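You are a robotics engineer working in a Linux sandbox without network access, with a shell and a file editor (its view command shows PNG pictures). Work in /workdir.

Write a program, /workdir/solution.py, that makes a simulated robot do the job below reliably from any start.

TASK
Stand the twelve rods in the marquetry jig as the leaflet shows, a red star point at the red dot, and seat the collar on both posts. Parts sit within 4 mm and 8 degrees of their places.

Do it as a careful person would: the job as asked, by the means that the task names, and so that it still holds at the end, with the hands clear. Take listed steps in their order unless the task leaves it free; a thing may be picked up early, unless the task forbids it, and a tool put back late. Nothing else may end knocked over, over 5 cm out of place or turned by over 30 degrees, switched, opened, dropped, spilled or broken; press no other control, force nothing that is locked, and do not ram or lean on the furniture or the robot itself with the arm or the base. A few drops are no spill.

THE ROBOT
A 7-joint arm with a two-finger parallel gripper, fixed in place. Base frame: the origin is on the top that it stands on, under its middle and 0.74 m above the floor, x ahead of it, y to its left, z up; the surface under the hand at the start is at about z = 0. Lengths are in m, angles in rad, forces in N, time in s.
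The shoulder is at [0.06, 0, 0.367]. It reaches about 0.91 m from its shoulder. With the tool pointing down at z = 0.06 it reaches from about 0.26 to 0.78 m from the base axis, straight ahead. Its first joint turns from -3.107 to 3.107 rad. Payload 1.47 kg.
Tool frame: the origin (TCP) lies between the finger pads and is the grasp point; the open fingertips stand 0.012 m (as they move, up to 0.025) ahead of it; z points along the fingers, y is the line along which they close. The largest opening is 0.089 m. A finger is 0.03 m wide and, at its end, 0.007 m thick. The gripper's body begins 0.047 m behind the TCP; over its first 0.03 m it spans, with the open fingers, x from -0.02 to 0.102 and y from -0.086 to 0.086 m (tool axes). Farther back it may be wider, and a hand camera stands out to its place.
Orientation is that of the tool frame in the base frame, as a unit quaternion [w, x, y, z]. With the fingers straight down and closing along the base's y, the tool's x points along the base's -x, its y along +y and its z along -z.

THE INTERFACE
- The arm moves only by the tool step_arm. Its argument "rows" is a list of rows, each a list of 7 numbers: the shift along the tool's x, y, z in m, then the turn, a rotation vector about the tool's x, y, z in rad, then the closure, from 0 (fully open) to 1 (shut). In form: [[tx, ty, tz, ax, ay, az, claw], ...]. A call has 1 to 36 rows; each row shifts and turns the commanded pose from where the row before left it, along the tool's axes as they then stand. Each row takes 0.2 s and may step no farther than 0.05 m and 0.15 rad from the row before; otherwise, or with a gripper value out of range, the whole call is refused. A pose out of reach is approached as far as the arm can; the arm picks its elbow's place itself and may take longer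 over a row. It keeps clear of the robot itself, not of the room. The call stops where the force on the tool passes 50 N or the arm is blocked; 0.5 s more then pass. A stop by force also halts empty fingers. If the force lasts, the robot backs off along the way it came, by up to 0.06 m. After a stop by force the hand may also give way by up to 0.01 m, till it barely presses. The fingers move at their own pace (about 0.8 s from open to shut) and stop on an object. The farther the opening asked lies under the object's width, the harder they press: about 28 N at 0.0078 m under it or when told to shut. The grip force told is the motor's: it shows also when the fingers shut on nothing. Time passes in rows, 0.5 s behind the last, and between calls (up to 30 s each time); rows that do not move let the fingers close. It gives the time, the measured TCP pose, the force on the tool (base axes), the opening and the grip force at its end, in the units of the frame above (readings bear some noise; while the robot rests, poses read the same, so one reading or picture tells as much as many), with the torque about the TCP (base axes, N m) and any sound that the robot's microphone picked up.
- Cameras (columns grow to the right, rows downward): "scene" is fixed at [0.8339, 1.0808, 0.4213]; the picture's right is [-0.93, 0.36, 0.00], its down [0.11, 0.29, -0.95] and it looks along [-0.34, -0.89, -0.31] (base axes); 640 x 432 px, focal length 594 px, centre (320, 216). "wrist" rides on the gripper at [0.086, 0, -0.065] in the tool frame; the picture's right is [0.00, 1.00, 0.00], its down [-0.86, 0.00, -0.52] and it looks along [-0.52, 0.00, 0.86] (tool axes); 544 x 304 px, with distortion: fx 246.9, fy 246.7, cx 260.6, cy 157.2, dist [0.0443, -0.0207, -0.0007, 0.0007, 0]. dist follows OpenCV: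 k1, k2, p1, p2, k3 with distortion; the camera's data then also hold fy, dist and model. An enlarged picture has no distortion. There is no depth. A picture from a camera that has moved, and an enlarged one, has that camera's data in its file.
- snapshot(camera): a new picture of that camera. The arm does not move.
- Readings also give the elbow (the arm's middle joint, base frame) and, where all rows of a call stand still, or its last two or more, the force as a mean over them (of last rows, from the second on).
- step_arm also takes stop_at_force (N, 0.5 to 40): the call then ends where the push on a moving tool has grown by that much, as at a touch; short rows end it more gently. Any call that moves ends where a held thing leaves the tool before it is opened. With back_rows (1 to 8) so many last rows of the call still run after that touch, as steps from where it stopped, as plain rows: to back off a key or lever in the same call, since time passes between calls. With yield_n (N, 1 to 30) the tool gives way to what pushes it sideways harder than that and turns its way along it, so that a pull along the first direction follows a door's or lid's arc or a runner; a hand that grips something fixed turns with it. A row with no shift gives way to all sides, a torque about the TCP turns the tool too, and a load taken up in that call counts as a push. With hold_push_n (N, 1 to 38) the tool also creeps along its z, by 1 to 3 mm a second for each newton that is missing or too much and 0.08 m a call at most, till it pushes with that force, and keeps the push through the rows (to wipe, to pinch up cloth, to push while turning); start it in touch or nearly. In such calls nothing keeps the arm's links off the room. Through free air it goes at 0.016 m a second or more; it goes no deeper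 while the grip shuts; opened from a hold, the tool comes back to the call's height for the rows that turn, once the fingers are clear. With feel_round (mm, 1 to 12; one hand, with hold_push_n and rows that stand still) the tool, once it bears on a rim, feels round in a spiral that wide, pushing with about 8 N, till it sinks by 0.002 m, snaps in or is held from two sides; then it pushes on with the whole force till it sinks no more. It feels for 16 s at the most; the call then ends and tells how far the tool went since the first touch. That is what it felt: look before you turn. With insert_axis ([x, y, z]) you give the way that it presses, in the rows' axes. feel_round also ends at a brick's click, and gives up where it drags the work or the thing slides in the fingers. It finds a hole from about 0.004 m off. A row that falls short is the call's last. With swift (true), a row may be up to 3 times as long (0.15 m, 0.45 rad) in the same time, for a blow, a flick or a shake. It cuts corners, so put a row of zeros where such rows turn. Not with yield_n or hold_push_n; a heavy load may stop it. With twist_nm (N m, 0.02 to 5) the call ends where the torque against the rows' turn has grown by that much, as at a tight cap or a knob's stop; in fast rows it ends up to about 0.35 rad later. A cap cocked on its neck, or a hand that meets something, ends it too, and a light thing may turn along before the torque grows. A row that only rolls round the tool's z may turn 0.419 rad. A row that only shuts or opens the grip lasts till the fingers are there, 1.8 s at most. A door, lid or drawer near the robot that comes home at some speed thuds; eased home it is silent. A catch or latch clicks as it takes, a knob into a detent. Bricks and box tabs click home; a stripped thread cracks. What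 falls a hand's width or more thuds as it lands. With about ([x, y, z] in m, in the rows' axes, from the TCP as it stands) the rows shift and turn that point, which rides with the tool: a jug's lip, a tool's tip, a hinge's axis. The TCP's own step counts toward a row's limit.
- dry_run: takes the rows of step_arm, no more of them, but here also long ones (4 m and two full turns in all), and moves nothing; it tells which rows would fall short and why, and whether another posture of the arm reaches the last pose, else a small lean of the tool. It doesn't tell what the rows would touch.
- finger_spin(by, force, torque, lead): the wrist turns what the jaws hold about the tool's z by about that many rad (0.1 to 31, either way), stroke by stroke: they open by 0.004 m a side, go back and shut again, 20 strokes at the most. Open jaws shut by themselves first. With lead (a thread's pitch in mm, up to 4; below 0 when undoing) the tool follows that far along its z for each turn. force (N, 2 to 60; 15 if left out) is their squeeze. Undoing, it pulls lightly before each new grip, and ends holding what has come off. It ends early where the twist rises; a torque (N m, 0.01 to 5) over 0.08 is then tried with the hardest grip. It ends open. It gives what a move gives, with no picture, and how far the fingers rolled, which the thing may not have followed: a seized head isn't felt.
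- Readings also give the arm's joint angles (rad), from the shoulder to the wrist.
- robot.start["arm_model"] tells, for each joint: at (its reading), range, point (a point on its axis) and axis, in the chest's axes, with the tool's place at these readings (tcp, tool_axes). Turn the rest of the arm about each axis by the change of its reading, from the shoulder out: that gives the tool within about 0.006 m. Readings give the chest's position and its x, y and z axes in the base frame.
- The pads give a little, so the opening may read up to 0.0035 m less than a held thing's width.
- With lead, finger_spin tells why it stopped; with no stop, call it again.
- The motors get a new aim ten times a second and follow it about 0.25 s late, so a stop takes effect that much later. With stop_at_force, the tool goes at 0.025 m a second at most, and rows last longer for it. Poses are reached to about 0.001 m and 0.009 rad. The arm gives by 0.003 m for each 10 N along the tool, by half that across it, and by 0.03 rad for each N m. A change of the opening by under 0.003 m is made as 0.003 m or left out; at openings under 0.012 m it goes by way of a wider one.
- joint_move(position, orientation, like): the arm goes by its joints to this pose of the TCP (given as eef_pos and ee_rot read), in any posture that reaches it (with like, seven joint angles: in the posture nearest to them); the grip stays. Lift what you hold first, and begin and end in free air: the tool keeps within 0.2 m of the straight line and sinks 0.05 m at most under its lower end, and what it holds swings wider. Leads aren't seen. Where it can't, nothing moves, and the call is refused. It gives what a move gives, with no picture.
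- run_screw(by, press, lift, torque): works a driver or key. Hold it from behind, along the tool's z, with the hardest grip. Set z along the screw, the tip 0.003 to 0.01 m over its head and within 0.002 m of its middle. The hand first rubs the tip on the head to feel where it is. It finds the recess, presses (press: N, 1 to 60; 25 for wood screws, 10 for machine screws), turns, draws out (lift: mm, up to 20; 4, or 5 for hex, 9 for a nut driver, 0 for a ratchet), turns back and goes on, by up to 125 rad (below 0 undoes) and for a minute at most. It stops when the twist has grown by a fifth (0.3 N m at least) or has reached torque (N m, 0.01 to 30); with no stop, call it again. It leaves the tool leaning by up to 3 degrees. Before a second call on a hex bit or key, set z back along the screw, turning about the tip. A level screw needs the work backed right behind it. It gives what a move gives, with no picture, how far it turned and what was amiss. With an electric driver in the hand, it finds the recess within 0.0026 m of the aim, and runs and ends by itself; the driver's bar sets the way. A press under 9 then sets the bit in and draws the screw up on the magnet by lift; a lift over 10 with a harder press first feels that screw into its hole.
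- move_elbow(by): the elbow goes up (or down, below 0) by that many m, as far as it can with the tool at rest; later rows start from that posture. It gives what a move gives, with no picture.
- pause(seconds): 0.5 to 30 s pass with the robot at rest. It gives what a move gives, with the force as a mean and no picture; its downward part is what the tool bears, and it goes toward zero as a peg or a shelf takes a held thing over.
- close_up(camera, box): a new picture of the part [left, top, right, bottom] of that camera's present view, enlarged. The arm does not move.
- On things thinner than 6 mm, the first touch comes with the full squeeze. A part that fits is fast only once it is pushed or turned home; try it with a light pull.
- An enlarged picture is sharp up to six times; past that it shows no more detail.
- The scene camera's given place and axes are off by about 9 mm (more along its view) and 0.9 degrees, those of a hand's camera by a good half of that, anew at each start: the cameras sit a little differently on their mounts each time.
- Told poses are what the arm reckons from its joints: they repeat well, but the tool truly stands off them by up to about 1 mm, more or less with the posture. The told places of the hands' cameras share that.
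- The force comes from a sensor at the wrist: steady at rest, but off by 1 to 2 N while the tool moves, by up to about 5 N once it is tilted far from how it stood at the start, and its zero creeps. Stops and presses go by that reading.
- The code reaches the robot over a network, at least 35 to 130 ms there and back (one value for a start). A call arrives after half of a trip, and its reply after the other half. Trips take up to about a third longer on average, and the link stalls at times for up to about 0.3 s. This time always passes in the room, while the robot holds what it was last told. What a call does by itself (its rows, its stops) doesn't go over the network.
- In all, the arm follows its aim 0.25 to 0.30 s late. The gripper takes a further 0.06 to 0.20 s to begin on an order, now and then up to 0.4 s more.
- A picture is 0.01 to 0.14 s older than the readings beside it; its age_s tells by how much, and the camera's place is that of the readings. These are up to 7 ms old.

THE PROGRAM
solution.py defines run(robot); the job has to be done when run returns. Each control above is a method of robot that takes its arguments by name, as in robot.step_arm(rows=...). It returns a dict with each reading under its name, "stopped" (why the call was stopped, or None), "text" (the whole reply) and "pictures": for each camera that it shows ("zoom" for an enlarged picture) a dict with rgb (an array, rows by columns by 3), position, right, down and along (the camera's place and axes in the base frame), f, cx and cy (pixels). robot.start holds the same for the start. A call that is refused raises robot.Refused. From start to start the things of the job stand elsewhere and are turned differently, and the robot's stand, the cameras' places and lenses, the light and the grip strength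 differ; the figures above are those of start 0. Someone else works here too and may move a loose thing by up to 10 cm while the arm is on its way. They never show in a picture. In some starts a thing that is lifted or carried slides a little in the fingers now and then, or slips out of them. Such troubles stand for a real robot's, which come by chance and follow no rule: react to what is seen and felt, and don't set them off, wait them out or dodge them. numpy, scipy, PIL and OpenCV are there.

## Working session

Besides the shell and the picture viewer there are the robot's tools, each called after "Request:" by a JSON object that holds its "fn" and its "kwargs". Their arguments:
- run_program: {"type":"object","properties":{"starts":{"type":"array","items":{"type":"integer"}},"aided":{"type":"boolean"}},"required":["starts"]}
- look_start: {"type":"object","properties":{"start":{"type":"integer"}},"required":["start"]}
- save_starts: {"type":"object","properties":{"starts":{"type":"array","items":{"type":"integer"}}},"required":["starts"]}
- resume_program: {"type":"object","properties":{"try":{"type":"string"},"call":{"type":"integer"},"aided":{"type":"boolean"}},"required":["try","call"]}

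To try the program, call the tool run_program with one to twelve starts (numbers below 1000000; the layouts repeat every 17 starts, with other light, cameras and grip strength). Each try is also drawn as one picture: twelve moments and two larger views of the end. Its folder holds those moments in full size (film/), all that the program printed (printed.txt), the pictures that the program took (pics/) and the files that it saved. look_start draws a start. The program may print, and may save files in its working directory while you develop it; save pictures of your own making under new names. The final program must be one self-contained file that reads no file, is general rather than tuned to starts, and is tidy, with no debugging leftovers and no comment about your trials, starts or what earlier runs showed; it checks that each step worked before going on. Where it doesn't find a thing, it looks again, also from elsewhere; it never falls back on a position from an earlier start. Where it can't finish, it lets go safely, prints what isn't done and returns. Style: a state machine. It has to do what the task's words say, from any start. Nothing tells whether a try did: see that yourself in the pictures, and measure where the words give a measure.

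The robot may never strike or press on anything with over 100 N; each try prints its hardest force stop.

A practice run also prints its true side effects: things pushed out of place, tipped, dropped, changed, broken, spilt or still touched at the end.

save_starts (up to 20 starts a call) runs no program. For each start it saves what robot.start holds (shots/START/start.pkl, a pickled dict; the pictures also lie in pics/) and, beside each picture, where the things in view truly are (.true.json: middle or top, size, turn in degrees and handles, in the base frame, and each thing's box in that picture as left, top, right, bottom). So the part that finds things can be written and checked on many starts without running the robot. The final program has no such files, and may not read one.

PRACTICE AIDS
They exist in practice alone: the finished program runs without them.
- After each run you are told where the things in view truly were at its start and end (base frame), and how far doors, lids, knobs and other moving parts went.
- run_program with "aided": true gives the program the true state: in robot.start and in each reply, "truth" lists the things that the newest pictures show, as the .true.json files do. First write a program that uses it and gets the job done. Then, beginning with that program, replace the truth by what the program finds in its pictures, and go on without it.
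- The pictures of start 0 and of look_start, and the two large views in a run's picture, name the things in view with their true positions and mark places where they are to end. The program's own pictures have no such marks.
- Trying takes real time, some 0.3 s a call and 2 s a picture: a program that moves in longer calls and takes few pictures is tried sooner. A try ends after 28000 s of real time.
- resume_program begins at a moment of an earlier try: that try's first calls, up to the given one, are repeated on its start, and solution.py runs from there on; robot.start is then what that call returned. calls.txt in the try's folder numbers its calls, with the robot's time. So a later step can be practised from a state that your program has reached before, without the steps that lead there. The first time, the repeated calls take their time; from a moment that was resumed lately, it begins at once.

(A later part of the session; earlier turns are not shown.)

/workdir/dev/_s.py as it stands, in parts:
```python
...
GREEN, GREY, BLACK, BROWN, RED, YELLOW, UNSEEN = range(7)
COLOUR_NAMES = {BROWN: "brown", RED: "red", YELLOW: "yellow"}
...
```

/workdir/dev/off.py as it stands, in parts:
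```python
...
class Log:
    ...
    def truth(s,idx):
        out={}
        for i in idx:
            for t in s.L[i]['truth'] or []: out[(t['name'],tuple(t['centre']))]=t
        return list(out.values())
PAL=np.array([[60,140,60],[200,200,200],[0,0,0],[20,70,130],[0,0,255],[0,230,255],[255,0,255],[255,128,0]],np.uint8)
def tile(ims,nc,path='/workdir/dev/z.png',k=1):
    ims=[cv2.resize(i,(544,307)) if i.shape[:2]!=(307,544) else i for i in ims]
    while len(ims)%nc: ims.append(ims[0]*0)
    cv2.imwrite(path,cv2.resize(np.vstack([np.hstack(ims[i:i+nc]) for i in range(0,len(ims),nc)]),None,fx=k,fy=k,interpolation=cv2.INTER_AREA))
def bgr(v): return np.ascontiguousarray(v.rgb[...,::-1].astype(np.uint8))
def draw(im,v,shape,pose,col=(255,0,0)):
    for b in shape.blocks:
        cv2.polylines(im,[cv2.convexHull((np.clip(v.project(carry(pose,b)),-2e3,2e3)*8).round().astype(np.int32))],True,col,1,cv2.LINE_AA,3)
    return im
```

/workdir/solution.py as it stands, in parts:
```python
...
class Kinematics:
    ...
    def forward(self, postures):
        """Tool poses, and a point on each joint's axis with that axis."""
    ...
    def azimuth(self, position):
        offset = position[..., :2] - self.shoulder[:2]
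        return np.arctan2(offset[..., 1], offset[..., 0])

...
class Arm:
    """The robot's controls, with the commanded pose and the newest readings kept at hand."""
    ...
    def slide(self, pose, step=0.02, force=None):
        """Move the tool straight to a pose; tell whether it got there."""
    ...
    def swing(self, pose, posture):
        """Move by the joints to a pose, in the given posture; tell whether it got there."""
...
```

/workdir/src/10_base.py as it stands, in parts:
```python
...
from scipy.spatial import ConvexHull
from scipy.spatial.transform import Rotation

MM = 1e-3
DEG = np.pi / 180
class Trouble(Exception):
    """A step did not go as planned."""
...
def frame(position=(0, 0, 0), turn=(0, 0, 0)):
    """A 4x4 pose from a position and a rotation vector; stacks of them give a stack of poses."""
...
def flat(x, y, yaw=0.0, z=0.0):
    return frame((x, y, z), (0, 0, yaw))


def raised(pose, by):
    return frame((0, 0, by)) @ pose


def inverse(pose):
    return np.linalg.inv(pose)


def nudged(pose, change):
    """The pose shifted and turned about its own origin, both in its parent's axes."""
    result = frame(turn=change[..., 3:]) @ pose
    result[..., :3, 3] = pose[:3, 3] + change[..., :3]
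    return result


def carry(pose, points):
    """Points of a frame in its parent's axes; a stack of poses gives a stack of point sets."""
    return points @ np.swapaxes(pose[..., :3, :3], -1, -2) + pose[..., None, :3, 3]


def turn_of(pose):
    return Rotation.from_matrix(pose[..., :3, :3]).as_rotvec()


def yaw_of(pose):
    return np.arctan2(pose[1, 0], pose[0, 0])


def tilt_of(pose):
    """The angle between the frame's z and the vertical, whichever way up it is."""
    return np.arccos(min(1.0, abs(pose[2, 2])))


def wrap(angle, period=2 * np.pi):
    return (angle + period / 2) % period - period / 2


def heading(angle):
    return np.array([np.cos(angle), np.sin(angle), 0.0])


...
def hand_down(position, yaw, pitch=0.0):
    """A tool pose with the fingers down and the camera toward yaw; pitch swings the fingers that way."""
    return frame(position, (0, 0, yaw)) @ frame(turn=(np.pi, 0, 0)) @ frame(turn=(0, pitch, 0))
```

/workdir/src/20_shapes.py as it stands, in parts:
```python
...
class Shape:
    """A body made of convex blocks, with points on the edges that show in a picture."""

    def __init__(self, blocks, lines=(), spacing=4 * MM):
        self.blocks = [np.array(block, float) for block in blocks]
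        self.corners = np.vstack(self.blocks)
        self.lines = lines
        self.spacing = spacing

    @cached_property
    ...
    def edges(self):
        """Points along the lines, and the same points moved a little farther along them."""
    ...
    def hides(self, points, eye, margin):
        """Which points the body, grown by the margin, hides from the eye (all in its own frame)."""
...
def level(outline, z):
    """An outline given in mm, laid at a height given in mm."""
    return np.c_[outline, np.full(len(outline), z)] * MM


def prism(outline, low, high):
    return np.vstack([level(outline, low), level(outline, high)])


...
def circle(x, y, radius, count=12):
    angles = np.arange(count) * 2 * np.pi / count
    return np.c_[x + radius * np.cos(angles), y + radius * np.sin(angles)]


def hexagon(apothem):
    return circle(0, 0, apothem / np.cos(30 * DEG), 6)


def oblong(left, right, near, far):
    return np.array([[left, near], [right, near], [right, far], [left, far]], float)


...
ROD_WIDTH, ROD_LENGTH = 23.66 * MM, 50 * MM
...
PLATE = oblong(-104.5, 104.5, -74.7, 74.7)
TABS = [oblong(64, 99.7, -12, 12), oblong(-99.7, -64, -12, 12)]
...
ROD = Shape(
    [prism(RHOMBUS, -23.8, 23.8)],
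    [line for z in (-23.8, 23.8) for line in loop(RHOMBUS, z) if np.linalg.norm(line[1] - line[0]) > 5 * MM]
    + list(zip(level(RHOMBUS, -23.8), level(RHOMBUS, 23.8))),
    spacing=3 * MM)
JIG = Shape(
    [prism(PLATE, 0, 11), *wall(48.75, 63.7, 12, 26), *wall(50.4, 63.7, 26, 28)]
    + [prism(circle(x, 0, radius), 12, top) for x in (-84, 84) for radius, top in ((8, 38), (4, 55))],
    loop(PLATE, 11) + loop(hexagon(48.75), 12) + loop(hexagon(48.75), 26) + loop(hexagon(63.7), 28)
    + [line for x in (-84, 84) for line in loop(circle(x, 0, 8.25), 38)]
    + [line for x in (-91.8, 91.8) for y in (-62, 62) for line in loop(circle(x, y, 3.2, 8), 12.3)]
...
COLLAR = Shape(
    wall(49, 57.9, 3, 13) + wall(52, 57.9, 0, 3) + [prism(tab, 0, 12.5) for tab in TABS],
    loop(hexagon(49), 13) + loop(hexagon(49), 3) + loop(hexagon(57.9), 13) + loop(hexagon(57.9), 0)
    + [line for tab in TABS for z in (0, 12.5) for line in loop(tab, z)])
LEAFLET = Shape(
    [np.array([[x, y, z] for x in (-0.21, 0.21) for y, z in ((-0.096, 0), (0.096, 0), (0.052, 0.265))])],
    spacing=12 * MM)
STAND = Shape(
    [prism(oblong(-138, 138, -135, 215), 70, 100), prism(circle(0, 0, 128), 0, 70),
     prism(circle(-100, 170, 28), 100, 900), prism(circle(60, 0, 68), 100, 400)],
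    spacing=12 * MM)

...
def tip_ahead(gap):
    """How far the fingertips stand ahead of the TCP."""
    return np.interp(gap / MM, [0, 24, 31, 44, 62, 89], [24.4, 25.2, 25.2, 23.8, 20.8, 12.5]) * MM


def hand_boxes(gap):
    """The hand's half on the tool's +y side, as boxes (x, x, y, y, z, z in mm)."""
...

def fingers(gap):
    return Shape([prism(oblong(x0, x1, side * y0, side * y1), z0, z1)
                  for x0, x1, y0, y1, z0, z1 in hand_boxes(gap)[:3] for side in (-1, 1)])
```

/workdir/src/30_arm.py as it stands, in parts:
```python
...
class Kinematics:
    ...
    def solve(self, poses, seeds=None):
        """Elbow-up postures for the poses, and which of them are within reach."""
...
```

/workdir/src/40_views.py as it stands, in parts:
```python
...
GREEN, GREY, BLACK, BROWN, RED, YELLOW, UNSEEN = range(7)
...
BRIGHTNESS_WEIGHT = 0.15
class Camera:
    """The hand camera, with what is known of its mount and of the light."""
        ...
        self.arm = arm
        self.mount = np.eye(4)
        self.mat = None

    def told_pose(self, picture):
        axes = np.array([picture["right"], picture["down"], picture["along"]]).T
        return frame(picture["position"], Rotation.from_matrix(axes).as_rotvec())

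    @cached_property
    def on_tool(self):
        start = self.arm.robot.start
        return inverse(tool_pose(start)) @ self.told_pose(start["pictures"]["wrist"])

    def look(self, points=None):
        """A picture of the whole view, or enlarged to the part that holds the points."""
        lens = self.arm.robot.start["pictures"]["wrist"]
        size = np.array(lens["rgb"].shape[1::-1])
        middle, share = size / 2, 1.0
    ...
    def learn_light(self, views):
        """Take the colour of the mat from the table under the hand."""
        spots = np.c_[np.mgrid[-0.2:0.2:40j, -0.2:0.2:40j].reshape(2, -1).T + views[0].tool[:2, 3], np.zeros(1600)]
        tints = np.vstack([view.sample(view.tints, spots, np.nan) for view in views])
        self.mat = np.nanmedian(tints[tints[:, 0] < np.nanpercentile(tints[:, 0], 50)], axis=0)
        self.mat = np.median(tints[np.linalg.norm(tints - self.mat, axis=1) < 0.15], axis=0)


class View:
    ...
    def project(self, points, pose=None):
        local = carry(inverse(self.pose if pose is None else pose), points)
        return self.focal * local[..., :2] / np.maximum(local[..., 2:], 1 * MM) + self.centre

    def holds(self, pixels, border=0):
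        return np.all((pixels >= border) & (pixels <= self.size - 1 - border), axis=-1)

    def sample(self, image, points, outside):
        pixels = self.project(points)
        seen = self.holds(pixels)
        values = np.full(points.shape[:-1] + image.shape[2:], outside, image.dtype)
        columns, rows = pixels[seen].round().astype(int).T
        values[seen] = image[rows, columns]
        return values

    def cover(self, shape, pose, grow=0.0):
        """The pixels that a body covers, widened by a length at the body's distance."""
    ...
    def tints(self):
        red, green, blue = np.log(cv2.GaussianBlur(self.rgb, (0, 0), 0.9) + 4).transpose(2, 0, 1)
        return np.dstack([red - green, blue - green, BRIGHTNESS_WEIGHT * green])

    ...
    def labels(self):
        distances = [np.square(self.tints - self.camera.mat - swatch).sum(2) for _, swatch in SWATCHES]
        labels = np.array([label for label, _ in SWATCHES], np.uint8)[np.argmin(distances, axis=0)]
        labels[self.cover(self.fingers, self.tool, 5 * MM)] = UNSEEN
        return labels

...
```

View /workdir/dev/z.png

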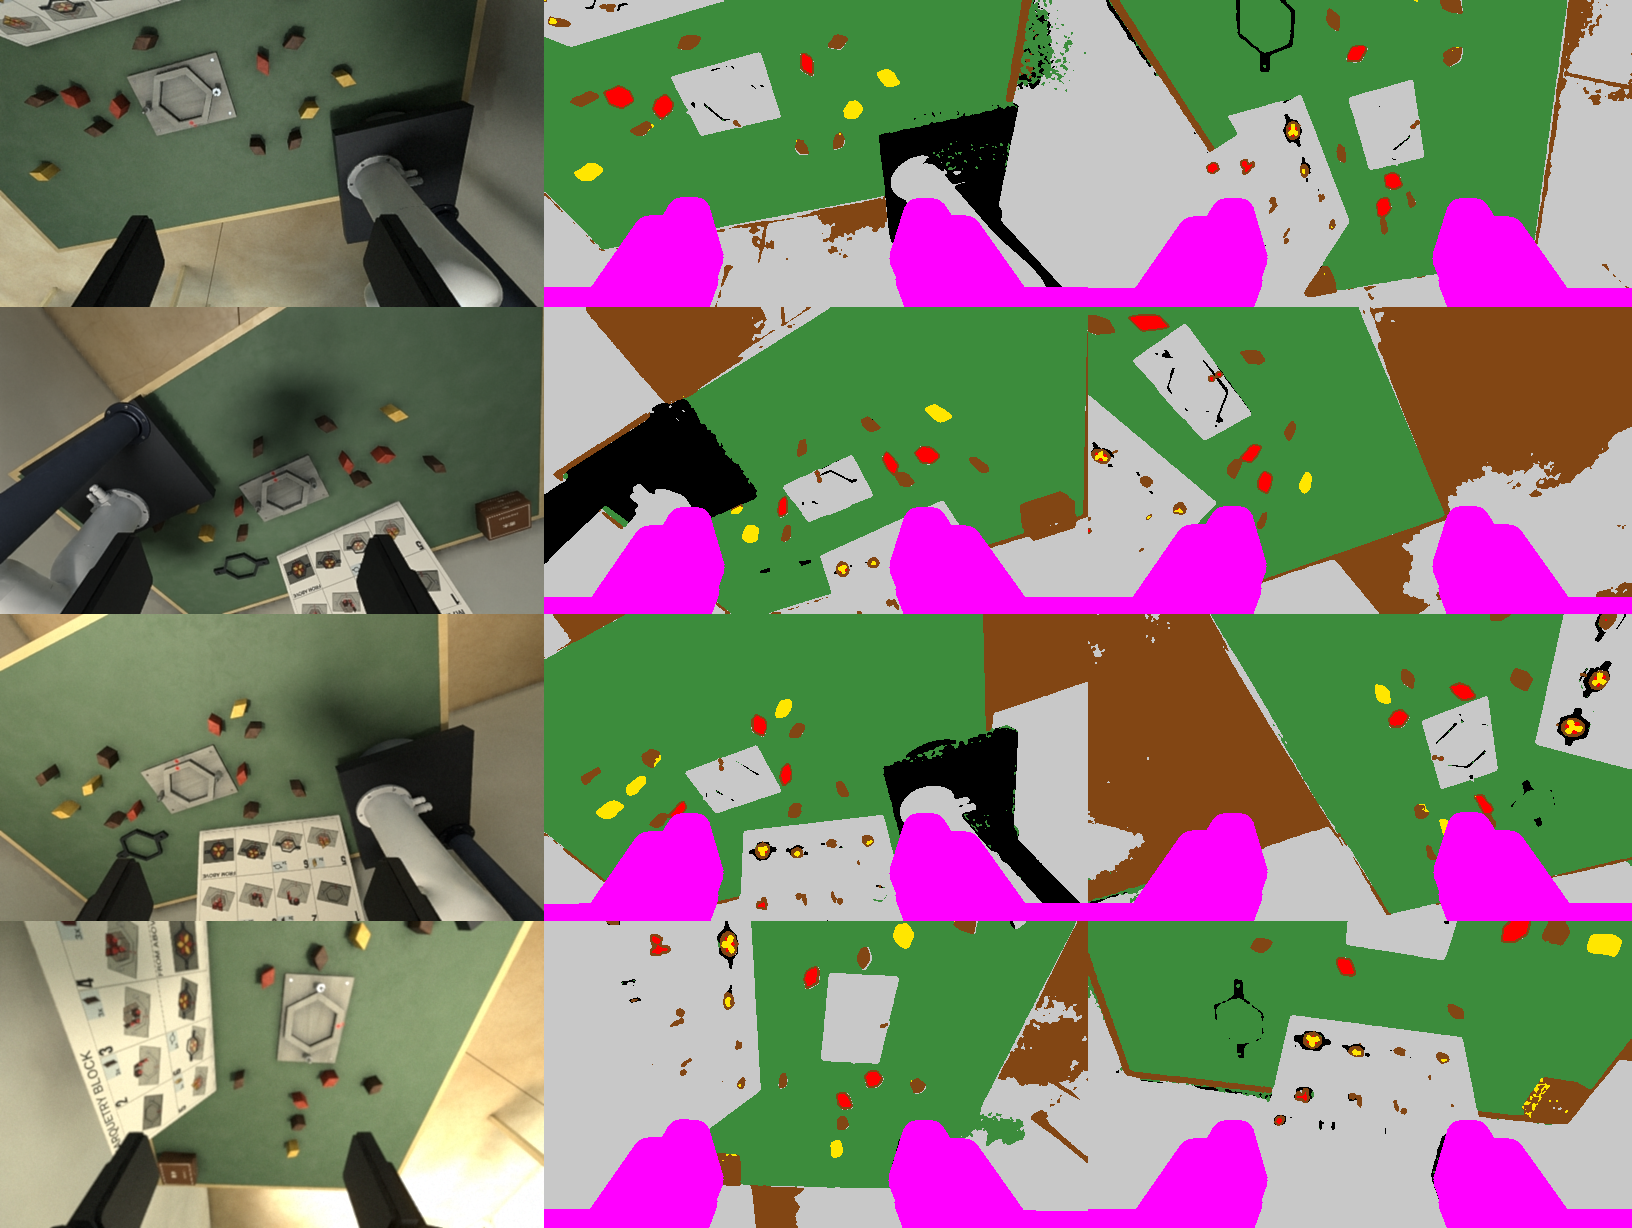

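```bash
cd /workdir; python3 - <<'E'
s=open('src/10_base.py').read()
s=s.replace("result[..., :3, 3] = pose[:3, 3] + change[..., :3]","result[..., :3, 3] = pose[..., :3, 3] + change[..., :3]")
open('src/10_base.py','w').write(s)
s=open('src/20_shapes.py').read()
s=s[:s.index('def fingers(gap):')]+'''def fingers(gap):
    """The part of the hand that its camera sees."""
    pad, tip = gap / 2 / MM, tip_ahead(gap) / MM
    return Shape([np.vstack([level(oblong(-15, 15, side * pad, side * (pad + thickness)), tip - back)
                             for thickness, back in ((8, 0), (15, 11), (20, 55))]) for side in (-1, 1)])


'''
open('src/20_shapes.py','w').write(s)
s=open('src/40_views.py').read()
s=s.replace("np.log(cv2.GaussianBlur(self.rgb, (0, 0), 0.9) + 4)","cv2.GaussianBlur(np.log(self.rgb + 4), (0, 0), 0.8)")
s=s.replace("self.cover(self.fingers, self.tool, 5 * MM)","self.cover(self.fingers, self.tool, 2 * MM)")
s=s.replace('''    @cached_property
    def smooth(self):''','''    def rate(self, worths, rest=0.0):
        """A picture that gives each label its worth."""
        return np.array([worths.get(label, rest) for label in range(UNSEEN)] + [np.nan], np.float32)[self.labels]

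    @cached_property
    def smooth(self):''')
open('src/40_views.py','w').write(s)
E
cat > src/50_finders.py <<'E'
# ---------------------------------------------------------------- finding things

def table_grid(middle, reach, cell, z=0.0):
    steps = np.arange(-round(reach / cell), round(reach / cell) + 1) * cell
    x, y = np.meshgrid(middle[0] + steps, middle[1] + steps)
    return np.dstack([x, y, np.full(x.shape, z)])


def evidence(views, images, points):
    """The mean of what the pictures hold at the points; 0 where none of them sees a point."""
    values = np.array([view.sample(image, points, np.nan) for view, image in zip(views, images)])
    return (np.nansum(values, 0) / np.maximum(np.isfinite(values).sum(0), 1)).astype(np.float32)


def patch(outline, z, hole=None):
    """Points that fill a convex outline, less a hole in it (all given in mm)."""
    spots = table_grid((0, 0), np.abs(outline).max(), 2.0)[..., :2].reshape(-1, 2)

    def within(polygon):
        sides = ConvexHull(polygon).equations
        return np.all(spots @ sides[:, :2].T + sides[:, 2] <= 0, axis=1)

    return level(spots[within(outline) & (True if hole is None else ~within(hole))], z)


def search_table(views, marks, middle, reach, cell, yaws):
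    """The level pose at which the marks (points, cue, weight) best meet the pictures, and its score."""
    half = int(max(np.linalg.norm(points[:, :2], axis=1).max() for points, _, _ in marks) / cell) + 2
    grid = table_grid(middle, reach + half * cell, cell)
    plans = [evidence(views, [cue(view) for view in views], grid + (0, 0, points[0, 2])) for points, cue, _ in marks]
    best_pose, best_score = None, -np.inf
    for yaw in yaws:
        score = 0
        for plan, (points, _, weight) in zip(plans, marks):
            kernel = np.zeros((2 * half + 1, 2 * half + 1), np.float32)
            columns, rows = (carry(flat(0, 0, yaw), points)[:, :2] / cell).round().astype(int).T + half
            np.add.at(kernel, (rows, columns), weight / len(points))
            score = score + cv2.matchTemplate(plan, kernel, cv2.TM_CCORR)
        row, column = np.unravel_index(score.argmax(), score.shape)
        if score[row, column] > best_score:
            best_pose, best_score = flat(*grid[row + half, column + half, :2], yaw), score[row, column]
    return best_pose, best_score


def is_mat(view):
    return view.rate({GREEN: 1}, rest=-1)


def is_grey(view):
    return view.rate({GREY: 1, GREEN: -1})


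def is_dark(view):
    """How far each pixel is darker than what lies around it."""
    light = view.tints[..., 2] / BRIGHTNESS_WEIGHT
    width = 2 * int(0.02 * view.focal / view.pose[2, 3]) + 1
    around = cv2.morphologyEx(light, cv2.MORPH_CLOSE, np.ones((width, width), np.uint8))
    return np.minimum((around - light) / 0.7, 1) * view.rate({GREEN: 1, BLACK: 1, GREY: 1})


def leaflet_marks():
    marks = [(patch(oblong(-210, 210, -136, -99), 0), is_mat, 0.25)]
    for z in (15, 55, 95):
        y = -96 + z * 148 / 265
        marks.append((patch(oblong(-210, 210, y - 6, y + 6), z), is_grey, 0.2))
    beside = [patch(oblong(x, x + 50, -94, -62), 30) for x in (-262, 212)]
    return marks + [(np.vstack(beside), is_mat, 0.15)]


JIG_MARKS = [(patch(PLATE, 12), is_grey, 0.5), (patch(PLATE + 20 * np.sign(PLATE), 8, PLATE), is_mat, 0.5)]
COLLAR_MARKS = [
    (np.vstack([patch(hexagon(57.9), 8, hexagon(49))] + [patch(tab, 8) for tab in TABS]), is_dark, 0.8),
    (patch(hexagon(75), 8, hexagon(65)), is_dark, -0.4),
    (patch(hexagon(42), 0), is_mat, 0.2)]
LEAFLET_MARKS = leaflet_marks()


def find_mat(views):
    """The outline of the mat, as the sides of its convex hull."""
    grid = table_grid((0, 0), 1.3, 0.01)
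    seen = np.any([view.sample(view.labels, grid, UNSEEN) == GREEN for view in views], axis=0)
    seen = cv2.morphologyEx(seen.astype(np.uint8), cv2.MORPH_OPEN, np.ones((3, 3), np.uint8))
    _, regions, sizes, _ = cv2.connectedComponentsWithStats(seen)
    return ConvexHull(grid[regions == 1 + sizes[1:, cv2.CC_STAT_AREA].argmax()][:, :2]).equations


def inside(sides, points):
    """How far the points lie inside a convex outline."""
    return -np.max(points[..., :2] @ sides[:, :2].T + sides[:, 2], axis=-1)


# ---------------------------------------------------------------- measuring by edges

def match_edges(view, shape, seen_as, reach, screens):
    """For the shape's visible edge points: which they are, the nearest edges in the picture, and their normals."""
    points, ahead = shape.edges
    pose = view.pose @ seen_as
    pixels = view.project(carry(pose, points))
    visible = view.holds(pixels, 4) & ~shape.hides(points, inverse(seen_as)[:3, 3], -0.3 * MM)
    for screen, place in [(view.fingers, view.tool), *screens]:
        local = inverse(place)
        visible &= ~screen.hides(carry(local @ pose, points), (local @ view.pose)[:3, 3],
                                 1.5 * MM if screen is view.fingers else -0.1 * MM)
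    chosen = np.flatnonzero(visible)
    along = view.project(carry(pose, ahead[chosen])) - pixels[chosen]
    along /= np.linalg.norm(along, axis=1, keepdims=True) + 1e-12
    across = along[:, ::-1] * (1, -1)
    reach = max(reach * view.focal / seen_as[2, 3], 1.5)
    steps = np.arange(-np.ceil(reach) - 1, np.ceil(reach) + 1.1, 0.5)
    spots = (pixels[chosen, None, None] + steps[:, None, None] * across[:, None, None]
             + np.arange(-2, 3)[:, None] * along[:, None, None])
    profile = np.stack([map_coordinates(view.smooth[..., channel], [spots[..., 1], spots[..., 0]],
                                        order=1, mode="nearest").mean(2) for channel in range(3)], -1)
    slope = np.linalg.norm(profile[:, 2:] - profile[:, :-2], axis=2)
    before, here, after, steps = slope[:, :-2], slope[:, 1:-1], slope[:, 2:], steps[2:-2]
    peaks = here * (here >= before) * (here >= after) * (here > EDGE_CONTRAST)
    best = np.arange(len(chosen)), np.argmax(np.sqrt(peaks) * np.exp(-0.5 * (steps / reach) ** 2), axis=1)
    offset = steps[best[1]] + 0.25 * (before - after)[best] / np.minimum((before - 2 * here + after)[best], -1e-6)
    return chosen, pixels[chosen] + np.where(peaks[best] > 0, offset, np.nan)[:, None] * across, across


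EDGE_CONTRAST = 0.12


def fit_edges(views, shape, place, count, reaches, screens=(), first=None):
    """Fit `count` numbers, each about normally distributed, so that the shape's edges meet those in the pictures.

    place(numbers) gives the shape's pose in each camera's frame. Returns the numbers and the
    share of the visible edge points that a picture's edge bears out.
    """
    numbers, support = np.zeros(count), 0.0
    for index, reach in enumerate(reaches):
        guesses = first if index == 0 and first is not None else place(numbers)
        matches = [match_edges(view, shape, guess, reach, screens) for view, guess in zip(views, guesses)]

        def misses(values):
            parts = []
            for view, seen_as, (chosen, found, across) in zip(views, place(values), matches):
                local = carry(seen_as, shape.edges[0][chosen])
                pixels = view.focal * local[:, :2] / local[:, 2:] + view.centre
                parts.append(((pixels - found) * across).sum(1) * seen_as[2, 3] / view.focal)
            return np.concatenate(parts)

        for step in range(6):
            miss = misses(numbers)
            found = np.isfinite(miss)
            slope = np.array([misses(numbers + 1e-3 * unit) - miss for unit in np.eye(count)]).T[found] / 1e-3
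            scale = max(reach / 4, 0.2 * MM) * (20 if index == step == 0 and first is not None else 1)
            weight = 0.25 / (scale ** 2 + miss[found] ** 2)
            numbers = numbers - np.linalg.solve((slope.T * weight) @ slope + np.eye(count),
                                                (slope.T * weight) @ miss[found] + numbers)
        support = np.sum(np.abs(np.nan_to_num(misses(numbers), nan=1)) < 0.5 * MM) / max(len(miss), 20)
    return numbers, support


def measure(views, shape, pose, spread, reaches, screens=(), axes=np.eye(4)):
    """Refine a pose by its edges; spread tells how far it may shift and turn along the given axes."""
    free = np.flatnonzero(spread)

    def moved(numbers):
        change = np.zeros(6)
        change[free] = numbers * np.asarray(spread)[free]
        return axes @ nudged(inverse(axes) @ pose, change)

    cameras = inverse(np.array([view.pose for view in views]))
    numbers, support = fit_edges(views, shape, lambda values: cameras @ moved(values), len(free), reaches, screens)
    return moved(numbers), support


def calibrate(views, jig):
    """Find the jig's pose and the camera's mount from pictures taken all round; tell the support too."""
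    cameras = np.array([view.pose for view in views])
    first = [inverse(view.pose) @ search_table([view], JIG_MARKS, jig[:2, 3], 0.03, 1.5 * MM,
                                               yaw_of(jig) + np.arange(-7, 8) * DEG)[0] for view in views]

    def unpack(numbers):
        pose = jig @ flat(*numbers[:3] * (0.02, 0.02, 0.1))
        wobble = numbers[9:].reshape(-1, 6) * np.repeat([0.3 * MM, 0.7e-3], 3)
        return pose, frame(0.01 * numbers[3:6], 0.02 * numbers[6:9]), frame(wobble[:, :3], wobble[:, 3:])

    def place(numbers):
        pose, mount, wobble = unpack(numbers)
        return inverse(cameras @ mount @ wobble) @ pose

    numbers, support = fit_edges(views, JIG, place, 9 + 6 * len(views), np.array([4, 2.5, 1.5, 0.8]) * MM, first=first)
    return *unpack(numbers)[:2], support


E
cat > dev/t2.py <<'E'
from off import *
ims=[]
for p,pick in(('010_start2',1),('010_start5',1),('010_start6',1),('010_start9',3),('009_start15',1)):
    g=Log(f'runs/{p}');V=[g.view(i) for i in range(1,5)];g.cam.learn_light(V);t=time.time()
    jig,s=search_table(V,JIG_MARKS,(0.3,0),0.7,0.006,np.arange(0,180,5)*DEG);t1=time.time()
    lf,s2=search_table(V,LEAFLET_MARKS,jig[:2,3],0.6,0.008,np.arange(0,360,3)*DEG);t2=time.time()
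    co,s3=search_table(V,COLLAR_MARKS,jig[:2,3],0.6,0.004,np.arange(0,180,5)*DEG);t3=time.time()
    mat=find_mat(V)
    print(p,'jig',jig[:2,3],yaw_of(jig)/DEG,s,'leaf',lf[:2,3],yaw_of(lf)/DEG,s2,'collar',co[:2,3],yaw_of(co)/DEG,s3,np.diff([t,t1,t2,t3]))
    print('   ',[(t['name'],t['centre'],t['yaw']) for t in g.truth(range(1,5)) if 'rod' not in t['name']],inside(mat,jig[:2,3]))
    v=V[pick];im=bgr(v);draw(im,v,JIG,jig);draw(im,v,LEAFLET,lf);draw(im,v,COLLAR,co,(0,0,255));draw(im,v,STAND,np.eye(4),(0,255,255))
    ims+=[im,PAL[v.labels],cv2.cvtColor((np.nan_to_num(is_dark(v))*255).astype(np.uint8),cv2.COLOR_GRAY2BGR)]
tile(ims[:12],3)
E
python3 dev/t2.py
```

```text
010_start2 jig [ 0.456 -0.264] 0.0 0.8946605 leaf [ 0.52  -0.536] 180.0 0.8725641 collar [ 0.156 -0.456] 155.0 0.7474692 [0.365 0.346 0.209]
    [('clamping collar', [0.152, -0.457, 0.007], 153.0)] 0.39781988841908733
010_start5 jig [0.27  0.348] 89.99999999999999 0.8158868 leaf [0.574 0.42 ] -84.00000000000003 0.94699496 collar [0.494 0.064] 80.0 0.80204934 [0.261 0.304 0.214]
    [('clamping collar', [0.489, 0.073, 0.007], -100.0)] 0.4
010_start6 jig [ 0.516 -0.18 ] 0.0 0.69878566 leaf [0.396 0.132] -15.000000000000002 0.83299553 collar [ 0.776 -0.036] 9.999999999999998 0.86032325 [0.319 0.347 0.225]
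    [('clamping collar', [0.764, -0.031, 0.007], 9.0)] 0.42
010_start9 jig [0.438 0.204] 45.00000000000001 0.8203645 leaf [ 0.67  -0.036] -135.0 0.8853156 collar [ 0.39 -0.22] 130.0 0.6891927 [0.32 0.36 0.25]
    [('clamping collar', [0.393, -0.225, 0.007], -47.0)] 0.4497199128346442
009_start15 jig [ 0.504 -0.186] 0.0 0.8292857 leaf [0.416 0.15 ] 3.0 0.90724236 collar [ 0.78 -0.01] 19.999999999999996 0.801118 [0.37  0.374 0.239]
    [('clamping collar', [0.779, -0.012, 0.007], 19.0)] 0.39399999999999996
```

View /workdir/dev/z.png

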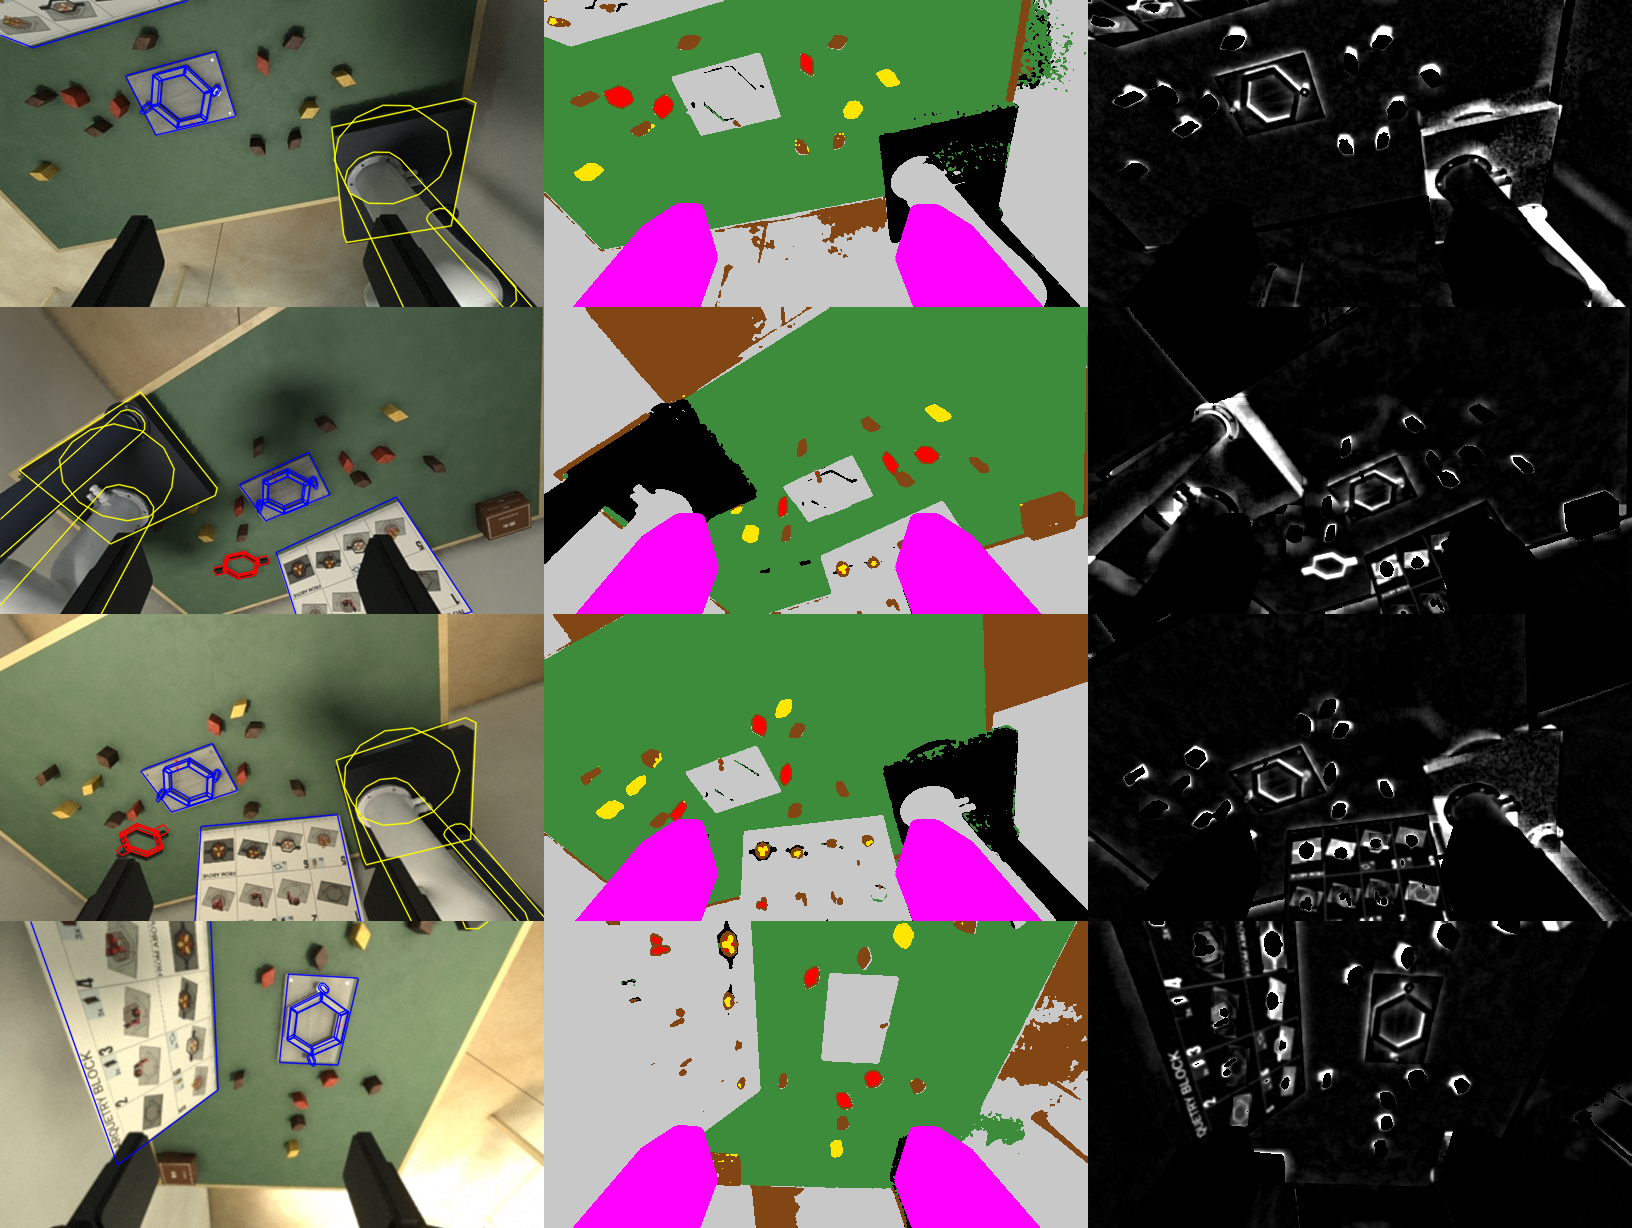

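```bash
cd /workdir; cat > src/55_rods.py <<'E'
# ---------------------------------------------------------------- finding rods

@dataclass(eq=False)
class Part:
    shape: Shape
    colour: int
    pose: np.ndarray


ROD_CORNERS = prism(np.array([[23.3, 0], [0, 13.6], [-23.3, 0], [0, -13.6]]), -24.4, 24.4)
ROD_RIBS = np.array([(a, b) for k in range(4) for a, b in ((k, (k + 1) % 4), (4 + k, 4 + (k + 1) % 4), (k, 4 + k))])
UPRIGHT = frame((0, 0, ROD_LENGTH / 2))
LYING = frame((0, 0, ROD_WIDTH / 2), (0, np.pi / 2, 0)) @ flat(0, 0, 120 * DEG)
LEVEL = np.array([1, 1, 0, 0, 0, 1])


class Outline:
    """Sums of a picture's values over a rod's outline, as areas at the rod's distance."""

    def __init__(self, view, values):
        self.view = view
        self.running = np.pad(np.cumsum(np.nan_to_num(values), axis=1), ((0, 0), (1, 0)))

    def sums(self, poses, size=1.0, bands=14):
        pixels = self.view.project(carry(poses, ROD_CORNERS * size))
        start, end = pixels[:, None, ROD_RIBS[:, 0]], pixels[:, None, ROD_RIBS[:, 1]]
        top, height = pixels[..., 1].min(1), np.ptp(pixels[..., 1], axis=1)
        rows = top[:, None] + height[:, None] * (np.arange(bands) + 0.5) / bands
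        share = (rows[..., None] - start[..., 1]) / (end[..., 1] - start[..., 1] + 1e-9)
        columns, crossed = start[..., 0] + share * (end[..., 0] - start[..., 0]), np.abs(share - 0.5) <= 0.5
        ends = [np.where(crossed, columns, 1e6).min(2), np.where(crossed, columns, -1e6).max(2)]
        left, right = (map_coordinates(self.running, [rows, np.clip(edge + 0.5, 0, self.view.size[0])], order=1)
                       for edge in ends)
        depth = carry(inverse(self.view.pose), poses[:, :3, 3])[:, 2]
        return (right - left).mean(1) * height * (depth / self.view.focal) ** 2


def climb(score, poses, spread, rounds=14):
    """Improve each of the poses by random steps that get ever smaller; give the best one and its score."""
    random = np.random.default_rng(0)
    for done in np.linspace(0, 1, rounds):
        steps = random.standard_normal((len(poses), max(20, 120 // len(poses)), 6)) * spread * 0.04 ** done
        steps[:, 0] = 0
        trials = nudged(poses[:, None], steps)
        scores = score(trials.reshape(-1, 4, 4)).reshape(len(poses), -1)
        order = np.argsort(-scores.max(1))[:len(poses) if done < 0.25 else max(1, int(0.75 * len(poses)))]
        poses = trials[order, scores.argmax(1)[order]]
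    return poses[0], scores.max()


def rod_values(view, colour, others):
    """What each pixel says for a rod of that colour being there, the other parts being accounted for."""
    values = view.rate({colour: 1, GREEN: -1}, rest=-0.25)
    for part in others:
        values[view.cover(part.shape, part.pose, 1 * MM) & (view.labels != GREEN)] = 0
    return values


def outline_score(views, values):
    outlines = [Outline(view, image) for view, image in zip(views, values)]
    return lambda poses: sum(outline.sums(poses) for outline in outlines)


def rod_merit(views, values, pose):
    """About 1 where a rod stands out in the pictures at that pose, and 0 or less where it does not."""
    merits, green, area = [], 0, 1e-9
    for view, image in zip(views, values):
        own, whole = Outline(view, image > 0), Outline(view, np.isfinite(image))
        (filled,), (seen,) = own.sums(pose[None]), whole.sums(pose[None])
        around = (own.sums(pose[None], 1.5)[0] - filled) / max(whole.sums(pose[None], 1.5)[0] - seen, 1e-9)
        merits.append(filled / max(seen, 6e-4) - around)
        green, area = green + Outline(view, image == -1).sums(pose[None])[0], area + seen
    return max(merits) - 2 * green / area


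def find_rods(views, colour, spots, others):
    """The rods of one colour that stand or lie at the spots (a grid), the best seen first."""
    found, open_spots = [], np.isfinite(spots[..., 2])
    spots = np.nan_to_num(spots)
    values = [rod_values(view, colour, others) for view in views]
    for _ in range(20):
        plan = sum(evidence(views, values, spots + (0, 0, z)) for z in (6 * MM, 18 * MM)) / 2
        plan = cv2.blur(plan, (3, 3)) * open_spots
        if plan.max() < 0.3:
            break
        seed = spots.reshape(-1, 3)[plan.argmax()]
        open_spots = open_spots & (np.linalg.norm(spots - seed, axis=-1) > 15 * MM)
        near = [k for k, view in enumerate(views) if view.holds(view.project(seed[None]), -20)[0]]
        near_views, near_values = [views[k] for k in near], [values[k] for k in near]
        score = outline_score(near_views, near_values)
        fits = [climb(score, np.array([flat(*seed[:2], yaw * DEG) @ stance for yaw in range(0, turn, 30)]),
                      LEVEL * (12 * MM, 12 * MM, 0, 0, 0, 20 * DEG)) for stance, turn in ((UPRIGHT, 180), (LYING, 360))]
        pose = fits[int(fits[1][1] > 1.04 * fits[0][1])][0]
        merit = rod_merit(near_views, near_values, pose)
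        if merit > 0.3:
            found.append((merit, Part(ROD, colour, pose)))
            values = [rod_values(view, colour, others + [rod for _, rod in found]) for view in views]
    return [rod for _, rod in sorted(found, key=lambda entry: -entry[0])]


E
cat > src/60_planner.py <<'E'
# ---------------------------------------------------------------- planning

WAY_OUT = np.array([0, 0.02, 0.05, 0.10])


def way_out(pose, height):
    """The pose drawn up by a height, along a line that lies in the plane of the pads."""
    across = pose[..., :3, 1]
    up = np.array([0, 0, 1.0]) - across * across[..., 2:]
    return frame(up / np.maximum(up[..., 2:], 0.5) * np.asarray(height)[..., None]) @ pose


def box_distance(points, box):
    return np.sqrt(sum(np.maximum(np.maximum(box[2 * k] - points[..., k], points[..., k] - box[2 * k + 1]), 0) ** 2
                       for k in range(3)))


class Surroundings:
    """What the hand and the arm have to keep clear of: points, each with a margin."""

    def __init__(self, kinematics, bodies):
        self.kinematics = kinematics
        self.points = np.vstack([carry(pose, shape.skin) for shape, pose in bodies])
        self.margins = np.concatenate([np.full(len(shape.skin), shape.margin) for shape, _ in bodies])

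    def hand_room(self, pose, boxes):
        """The hand's least distance from any thing, and from the table."""
        near = np.square(self.points - pose[:3, 3] + 0.06 * pose[:3, 2]).sum(1) < 0.25 ** 2
        local = carry(inverse(pose), self.points[near])
        local[:, 1] = np.abs(local[:, 1])
        room = min(np.min(box_distance(local, box) - self.margins[near], initial=0.1) for box in boxes)
        return room

    def arm_room(self, posture):
        """The least distance of the forearm and the wrist from any thing."""
        tool, joints, _ = self.kinematics.forward(posture)
        elbow, wrist, flange = joints[0, 3], joints[0, 5], carry(tool[0], np.array([[0, 0, -0.16]]))[0]
        middles = np.vstack([np.linspace(elbow, wrist, 6), np.linspace(wrist, joints[0, 6], 3),
                             np.linspace(joints[0, 6], flange, 3)])
        radii = np.r_[np.linspace(0.09, 0.065, 6), [0.06] * 3, [0.05] * 3]
        tall = self.points[:, 2] > 0.09
        return min(np.min(cdist(middles, self.points[tall]) - radii[:, None] - self.margins[tall]),
                   np.min(middles[:, 2] - radii))

    def room(self, posture, boxes):
        pose = self.kinematics.forward(posture)[0][0]
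        return min(self.hand_room(pose, boxes), floor_room(pose, boxes), self.arm_room(posture))


def floor_room(poses, boxes):
    """The height of the hand's lowest corner."""
    up = poses[..., 2, None, :3]
    lowest = (np.minimum(up[..., 0] * boxes[:, 0], up[..., 0] * boxes[:, 1]) - np.abs(up[..., 1]) * boxes[:, 3]
              + np.minimum(up[..., 2] * boxes[:, 4], up[..., 2] * boxes[:, 5]))
    return poses[..., 2, 3] + lowest.min(-1)


def boxes_of(gap, load=None):
    """The hand's boxes in m, with one more around the points of a load."""
    boxes = hand_boxes(gap) * MM
    if load is None:
        return boxes
    low, high = load.min(0), load.max(0)
    return np.vstack([boxes, [low[0], high[0], 0, max(high[1], -low[1]), low[2], high[2]]])


class Pilot:
    """Takes the hand from place to place on checked ways."""

    def __init__(self, arm):
        self.arm, self.kinematics = arm, arm.kinematics

    def high_posture(self, azimuth, roll, height):
        spot = self.kinematics.shoulder * (1, 1, 0) + 0.42 * heading(azimuth) + (0, 0, height)
        posture = self.kinematics.solve(hand_down(spot, azimuth))[0][0]
        return np.r_[posture[:6], roll]

    def routes(self, start, goal):
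        yield [goal]
        middle = (start + goal) / 2
        for height in (0.22, 0.30, 0.42):
            first, centre, last = (self.high_posture(q[0], q[6], height) for q in (start, middle, goal))
            yield from ([centre, goal], [first, goal], [last, goal], [first, last, goal])

    def travel(self, pose, posture, surroundings, load=None):
        boxes, start = boxes_of(self.arm.gap, load), self.arm.posture
        wanted = 0.7 * min(0.025, surroundings.room(start, boxes), surroundings.room(posture, boxes))
        for route in self.routes(start, posture):
            legs = [np.linspace(a, b, 2 + int(np.max(np.abs(b - a) * SWEEP) / 0.02))
                    for a, b in zip([start] + route, route)]
            if all(surroundings.room(q, boxes) >= wanted for leg in legs for q in leg[1:-1]):
                break
        else:
            raise Trouble("there is no free way for the arm")
        stops = []
        for leg in legs:
            length = np.linalg.norm(np.diff(self.kinematics.forward(leg)[0][:, :3, 3], axis=0), axis=1).sum()
            stops += list(np.linspace(leg[0], leg[-1], 2 + int(length / 0.3))[1:])
        for stop, place in zip(stops, [*self.kinematics.forward(np.array(stops))[0][:-1], pose]):
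            if not self.arm.swing(place, stop):
                raise Trouble("the arm did not get through")


SWEEP = np.array([0.7, 0.7, 0.5, 0.5, 0.3, 0.3, 0.12])


E
python3 - <<'E'
s=open('/workdir/src/20_shapes.py').read()
s=s.replace('''    def __init__(self, blocks, lines=(), spacing=4 * MM):''','''    def __init__(self, blocks, lines=(), spacing=4 * MM, margin=0.0):''')
s=s.replace('''        self.spacing = spacing
''','''        self.spacing, self.margin = spacing, margin
''')
s=s.replace('''(0.052, 0.265))])],
    spacing=12 * MM)''','''(0.052, 0.265))])],
    spacing=12 * MM, margin=10 * MM)''')
s=s.replace('''prism(circle(60, 0, 68), 100, 400)],
    spacing=12 * MM)''','''prism(circle(60, 0, 68), 100, 400)],
    spacing=12 * MM, margin=6 * MM)''')
open('/workdir/src/20_shapes.py','w').write(s)
s=open('/workdir/src/10_base.py').read()
s=s.replace("from scipy.spatial.transform","from scipy.spatial.distance import cdist\nfrom scipy.spatial.transform")
open('/workdir/src/10_base.py','w').write(s)
E
cat > dev/e9.py <<'E'
def run(robot):
    arm = Arm(robot); kin = arm.kinematics; cam = Camera(arm); pilot = Pilot(arm)
    p = arm.pose[:3, 3].copy(); p[2] = 0.52
    arm.slide(raised(arm.pose, 0.40 - arm.pose[2, 3]), step=0.04)
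    az = kin.azimuth(p); sign = np.sign(arm.posture[6]); V = []
    for s in (2.4, 0.8, -0.8, -2.4):
        pose = hand_down(p, az - s * sign); q, ok = kin.solve(pose)
        arm.swing(pose, q[0]); V.append(cam.look())
    cam.learn_light(V)
    jig, s = search_table(V, JIG_MARKS, (0.3, 0), 0.7, 0.006, np.arange(0, 180, 5) * DEG)
    lf, s2 = search_table(V, LEAFLET_MARKS, jig[:2, 3], 0.6, 0.008, np.arange(0, 360, 3) * DEG)
    sur = Surroundings(kin, [(STAND, np.eye(4)), (LEAFLET, lf), (JIG, jig)])
    az = kin.azimuth(jig[:3, 3]); C = []
    for s, d, pitch in ((-2.4, 0.42, -12), (-1.2, 0.29, 0), (0, 0.38, 15), (1.2, 0.26, 0), (2.4, 0.32, 0)):
        for extra in (0, 0.05, 0.1, 0.15):
            pose = hand_down(jig[:3, 3], az - s * sign, pitch * DEG)
            pose = pose @ frame(-carry(cam.on_tool, np.array([[0, 0, d + extra]]))[0]); q, ok = kin.solve(pose)
            if ok[0] and sur.room(q[0], boxes_of(arm.gap)) > 0.03: break
        print(extra, end=' ')
        pilot.travel(pose, q[0], sur); C.append(cam.look(carry(jig, JIG.corners * 1.15)))
    jig, mount, sup = calibrate(C, jig); cam.mount = mount
    print(np.round(jig[:2, 3], 4), yaw_of(jig), np.round(mount[:3, 3] / MM, 1), np.round(turn_of(mount) * 1e3, 1), sup)
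    p = jig[:3, 3] + (0, 0, 0.40)
    for s in (2.5, 1.25, 0, -1.25, -2.5):
        pose = hand_down(p, az - s * sign); q, ok = kin.solve(pose)
        pilot.travel(pose, q[0], sur); cam.look()
E
cat src/*.py dev/e9.py dev/debug.py > solution.py
cat > dev/t3.py <<'E'
from off import *
def report(rods,T):
    out=[];T=[t for t in T if 'rod' in t['name']];used=set()
    for r in rods:
        c=[(np.linalg.norm(r.pose[:2,3]-t['centre'][:2]),i) for i,t in enumerate(T) if t['name'].startswith(COLOUR_NAMES[r.colour])]
        d,i=min(c);used.add(i) if d<0.02 else 0
        out.append(f"{COLOUR_NAMES[r.colour][0]}{d*1e3:.1f}/{wrap(yaw_of(r.pose)-T[i]['yaw']*DEG,np.pi)/DEG:.0f}"+('L' if tilt_of(r.pose)>0.1 else ''))
    print('  ',' '.join(out),'MISSED',[T[i]['centre'] for i in range(len(T)) if i not in used])
if __name__=='__main__':
  for p in('010_start2','010_start5','010_start6','010_start9'):
    g=Log(f'runs/{p}');V=[g.view(i) for i in range(1,5)];g.cam.learn_light(V);t=time.time()
    mat=find_mat(V);spots=table_grid((0.4,0),0.8,4*MM);spots[inside(mat,spots)<0.02]=np.nan
    rods=[]
    for c in(YELLOW,RED,BROWN): rods+=find_rods(V,c,spots,rods)
    print(p,time.time()-t);report(rods,g.truth(range(1,5)))
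E
python3 dev/t3.py
```

```text
Traceback (most recent call last):
  File "/workdir/dev/t3.py", line 14, in <module>
    for c in(YELLOW,RED,BROWN): rods+=find_rods(V,c,spots,rods)
                                      ~~~~~~~~~^^^^^^^^^^^^^^^^
  File "/workdir/dev/_s.py", line 770, in find_rods
    fits = [climb(score, np.array([flat(*seed[:2], yaw * DEG) @ stance for yaw in range(0, turn, 30)]),
            ~~~~~^^^^^^^^^^^^^^^^^^^^^^^^^^^^^^^^^^^^^^^^^^^^^^^^^^^^^^^^^^^^^^^^^^^^^^^^^^^^^^^^^^^^^^
  File "/workdir/dev/_s.py", line 723, in climb
    trials = nudged(poses[:, None], steps)
  File "/workdir/dev/_s.py", line 49, in nudged
    result = frame(turn=change[..., 3:]) @ pose
             ~~~~~^^^^^^^^^^^^^^^^^^^^^^
  File "/workdir/dev/_s.py", line 30, in frame
    pose[..., :3, :3] = Rotation.from_rotvec(turn.copy()).as_matrix()
                        ~~~~~~~~~~~~~~~~~~~~^^^^^^^^^^^^^
  File "scipy/spatial/transform/_rotation.pyx", line 1280, in scipy.spatial.transform._rotation.Rotation.from_rotvec
ValueError: Expected `rot_vec` to have shape (3,) or (N, 3), got (6, 20, 3)
```

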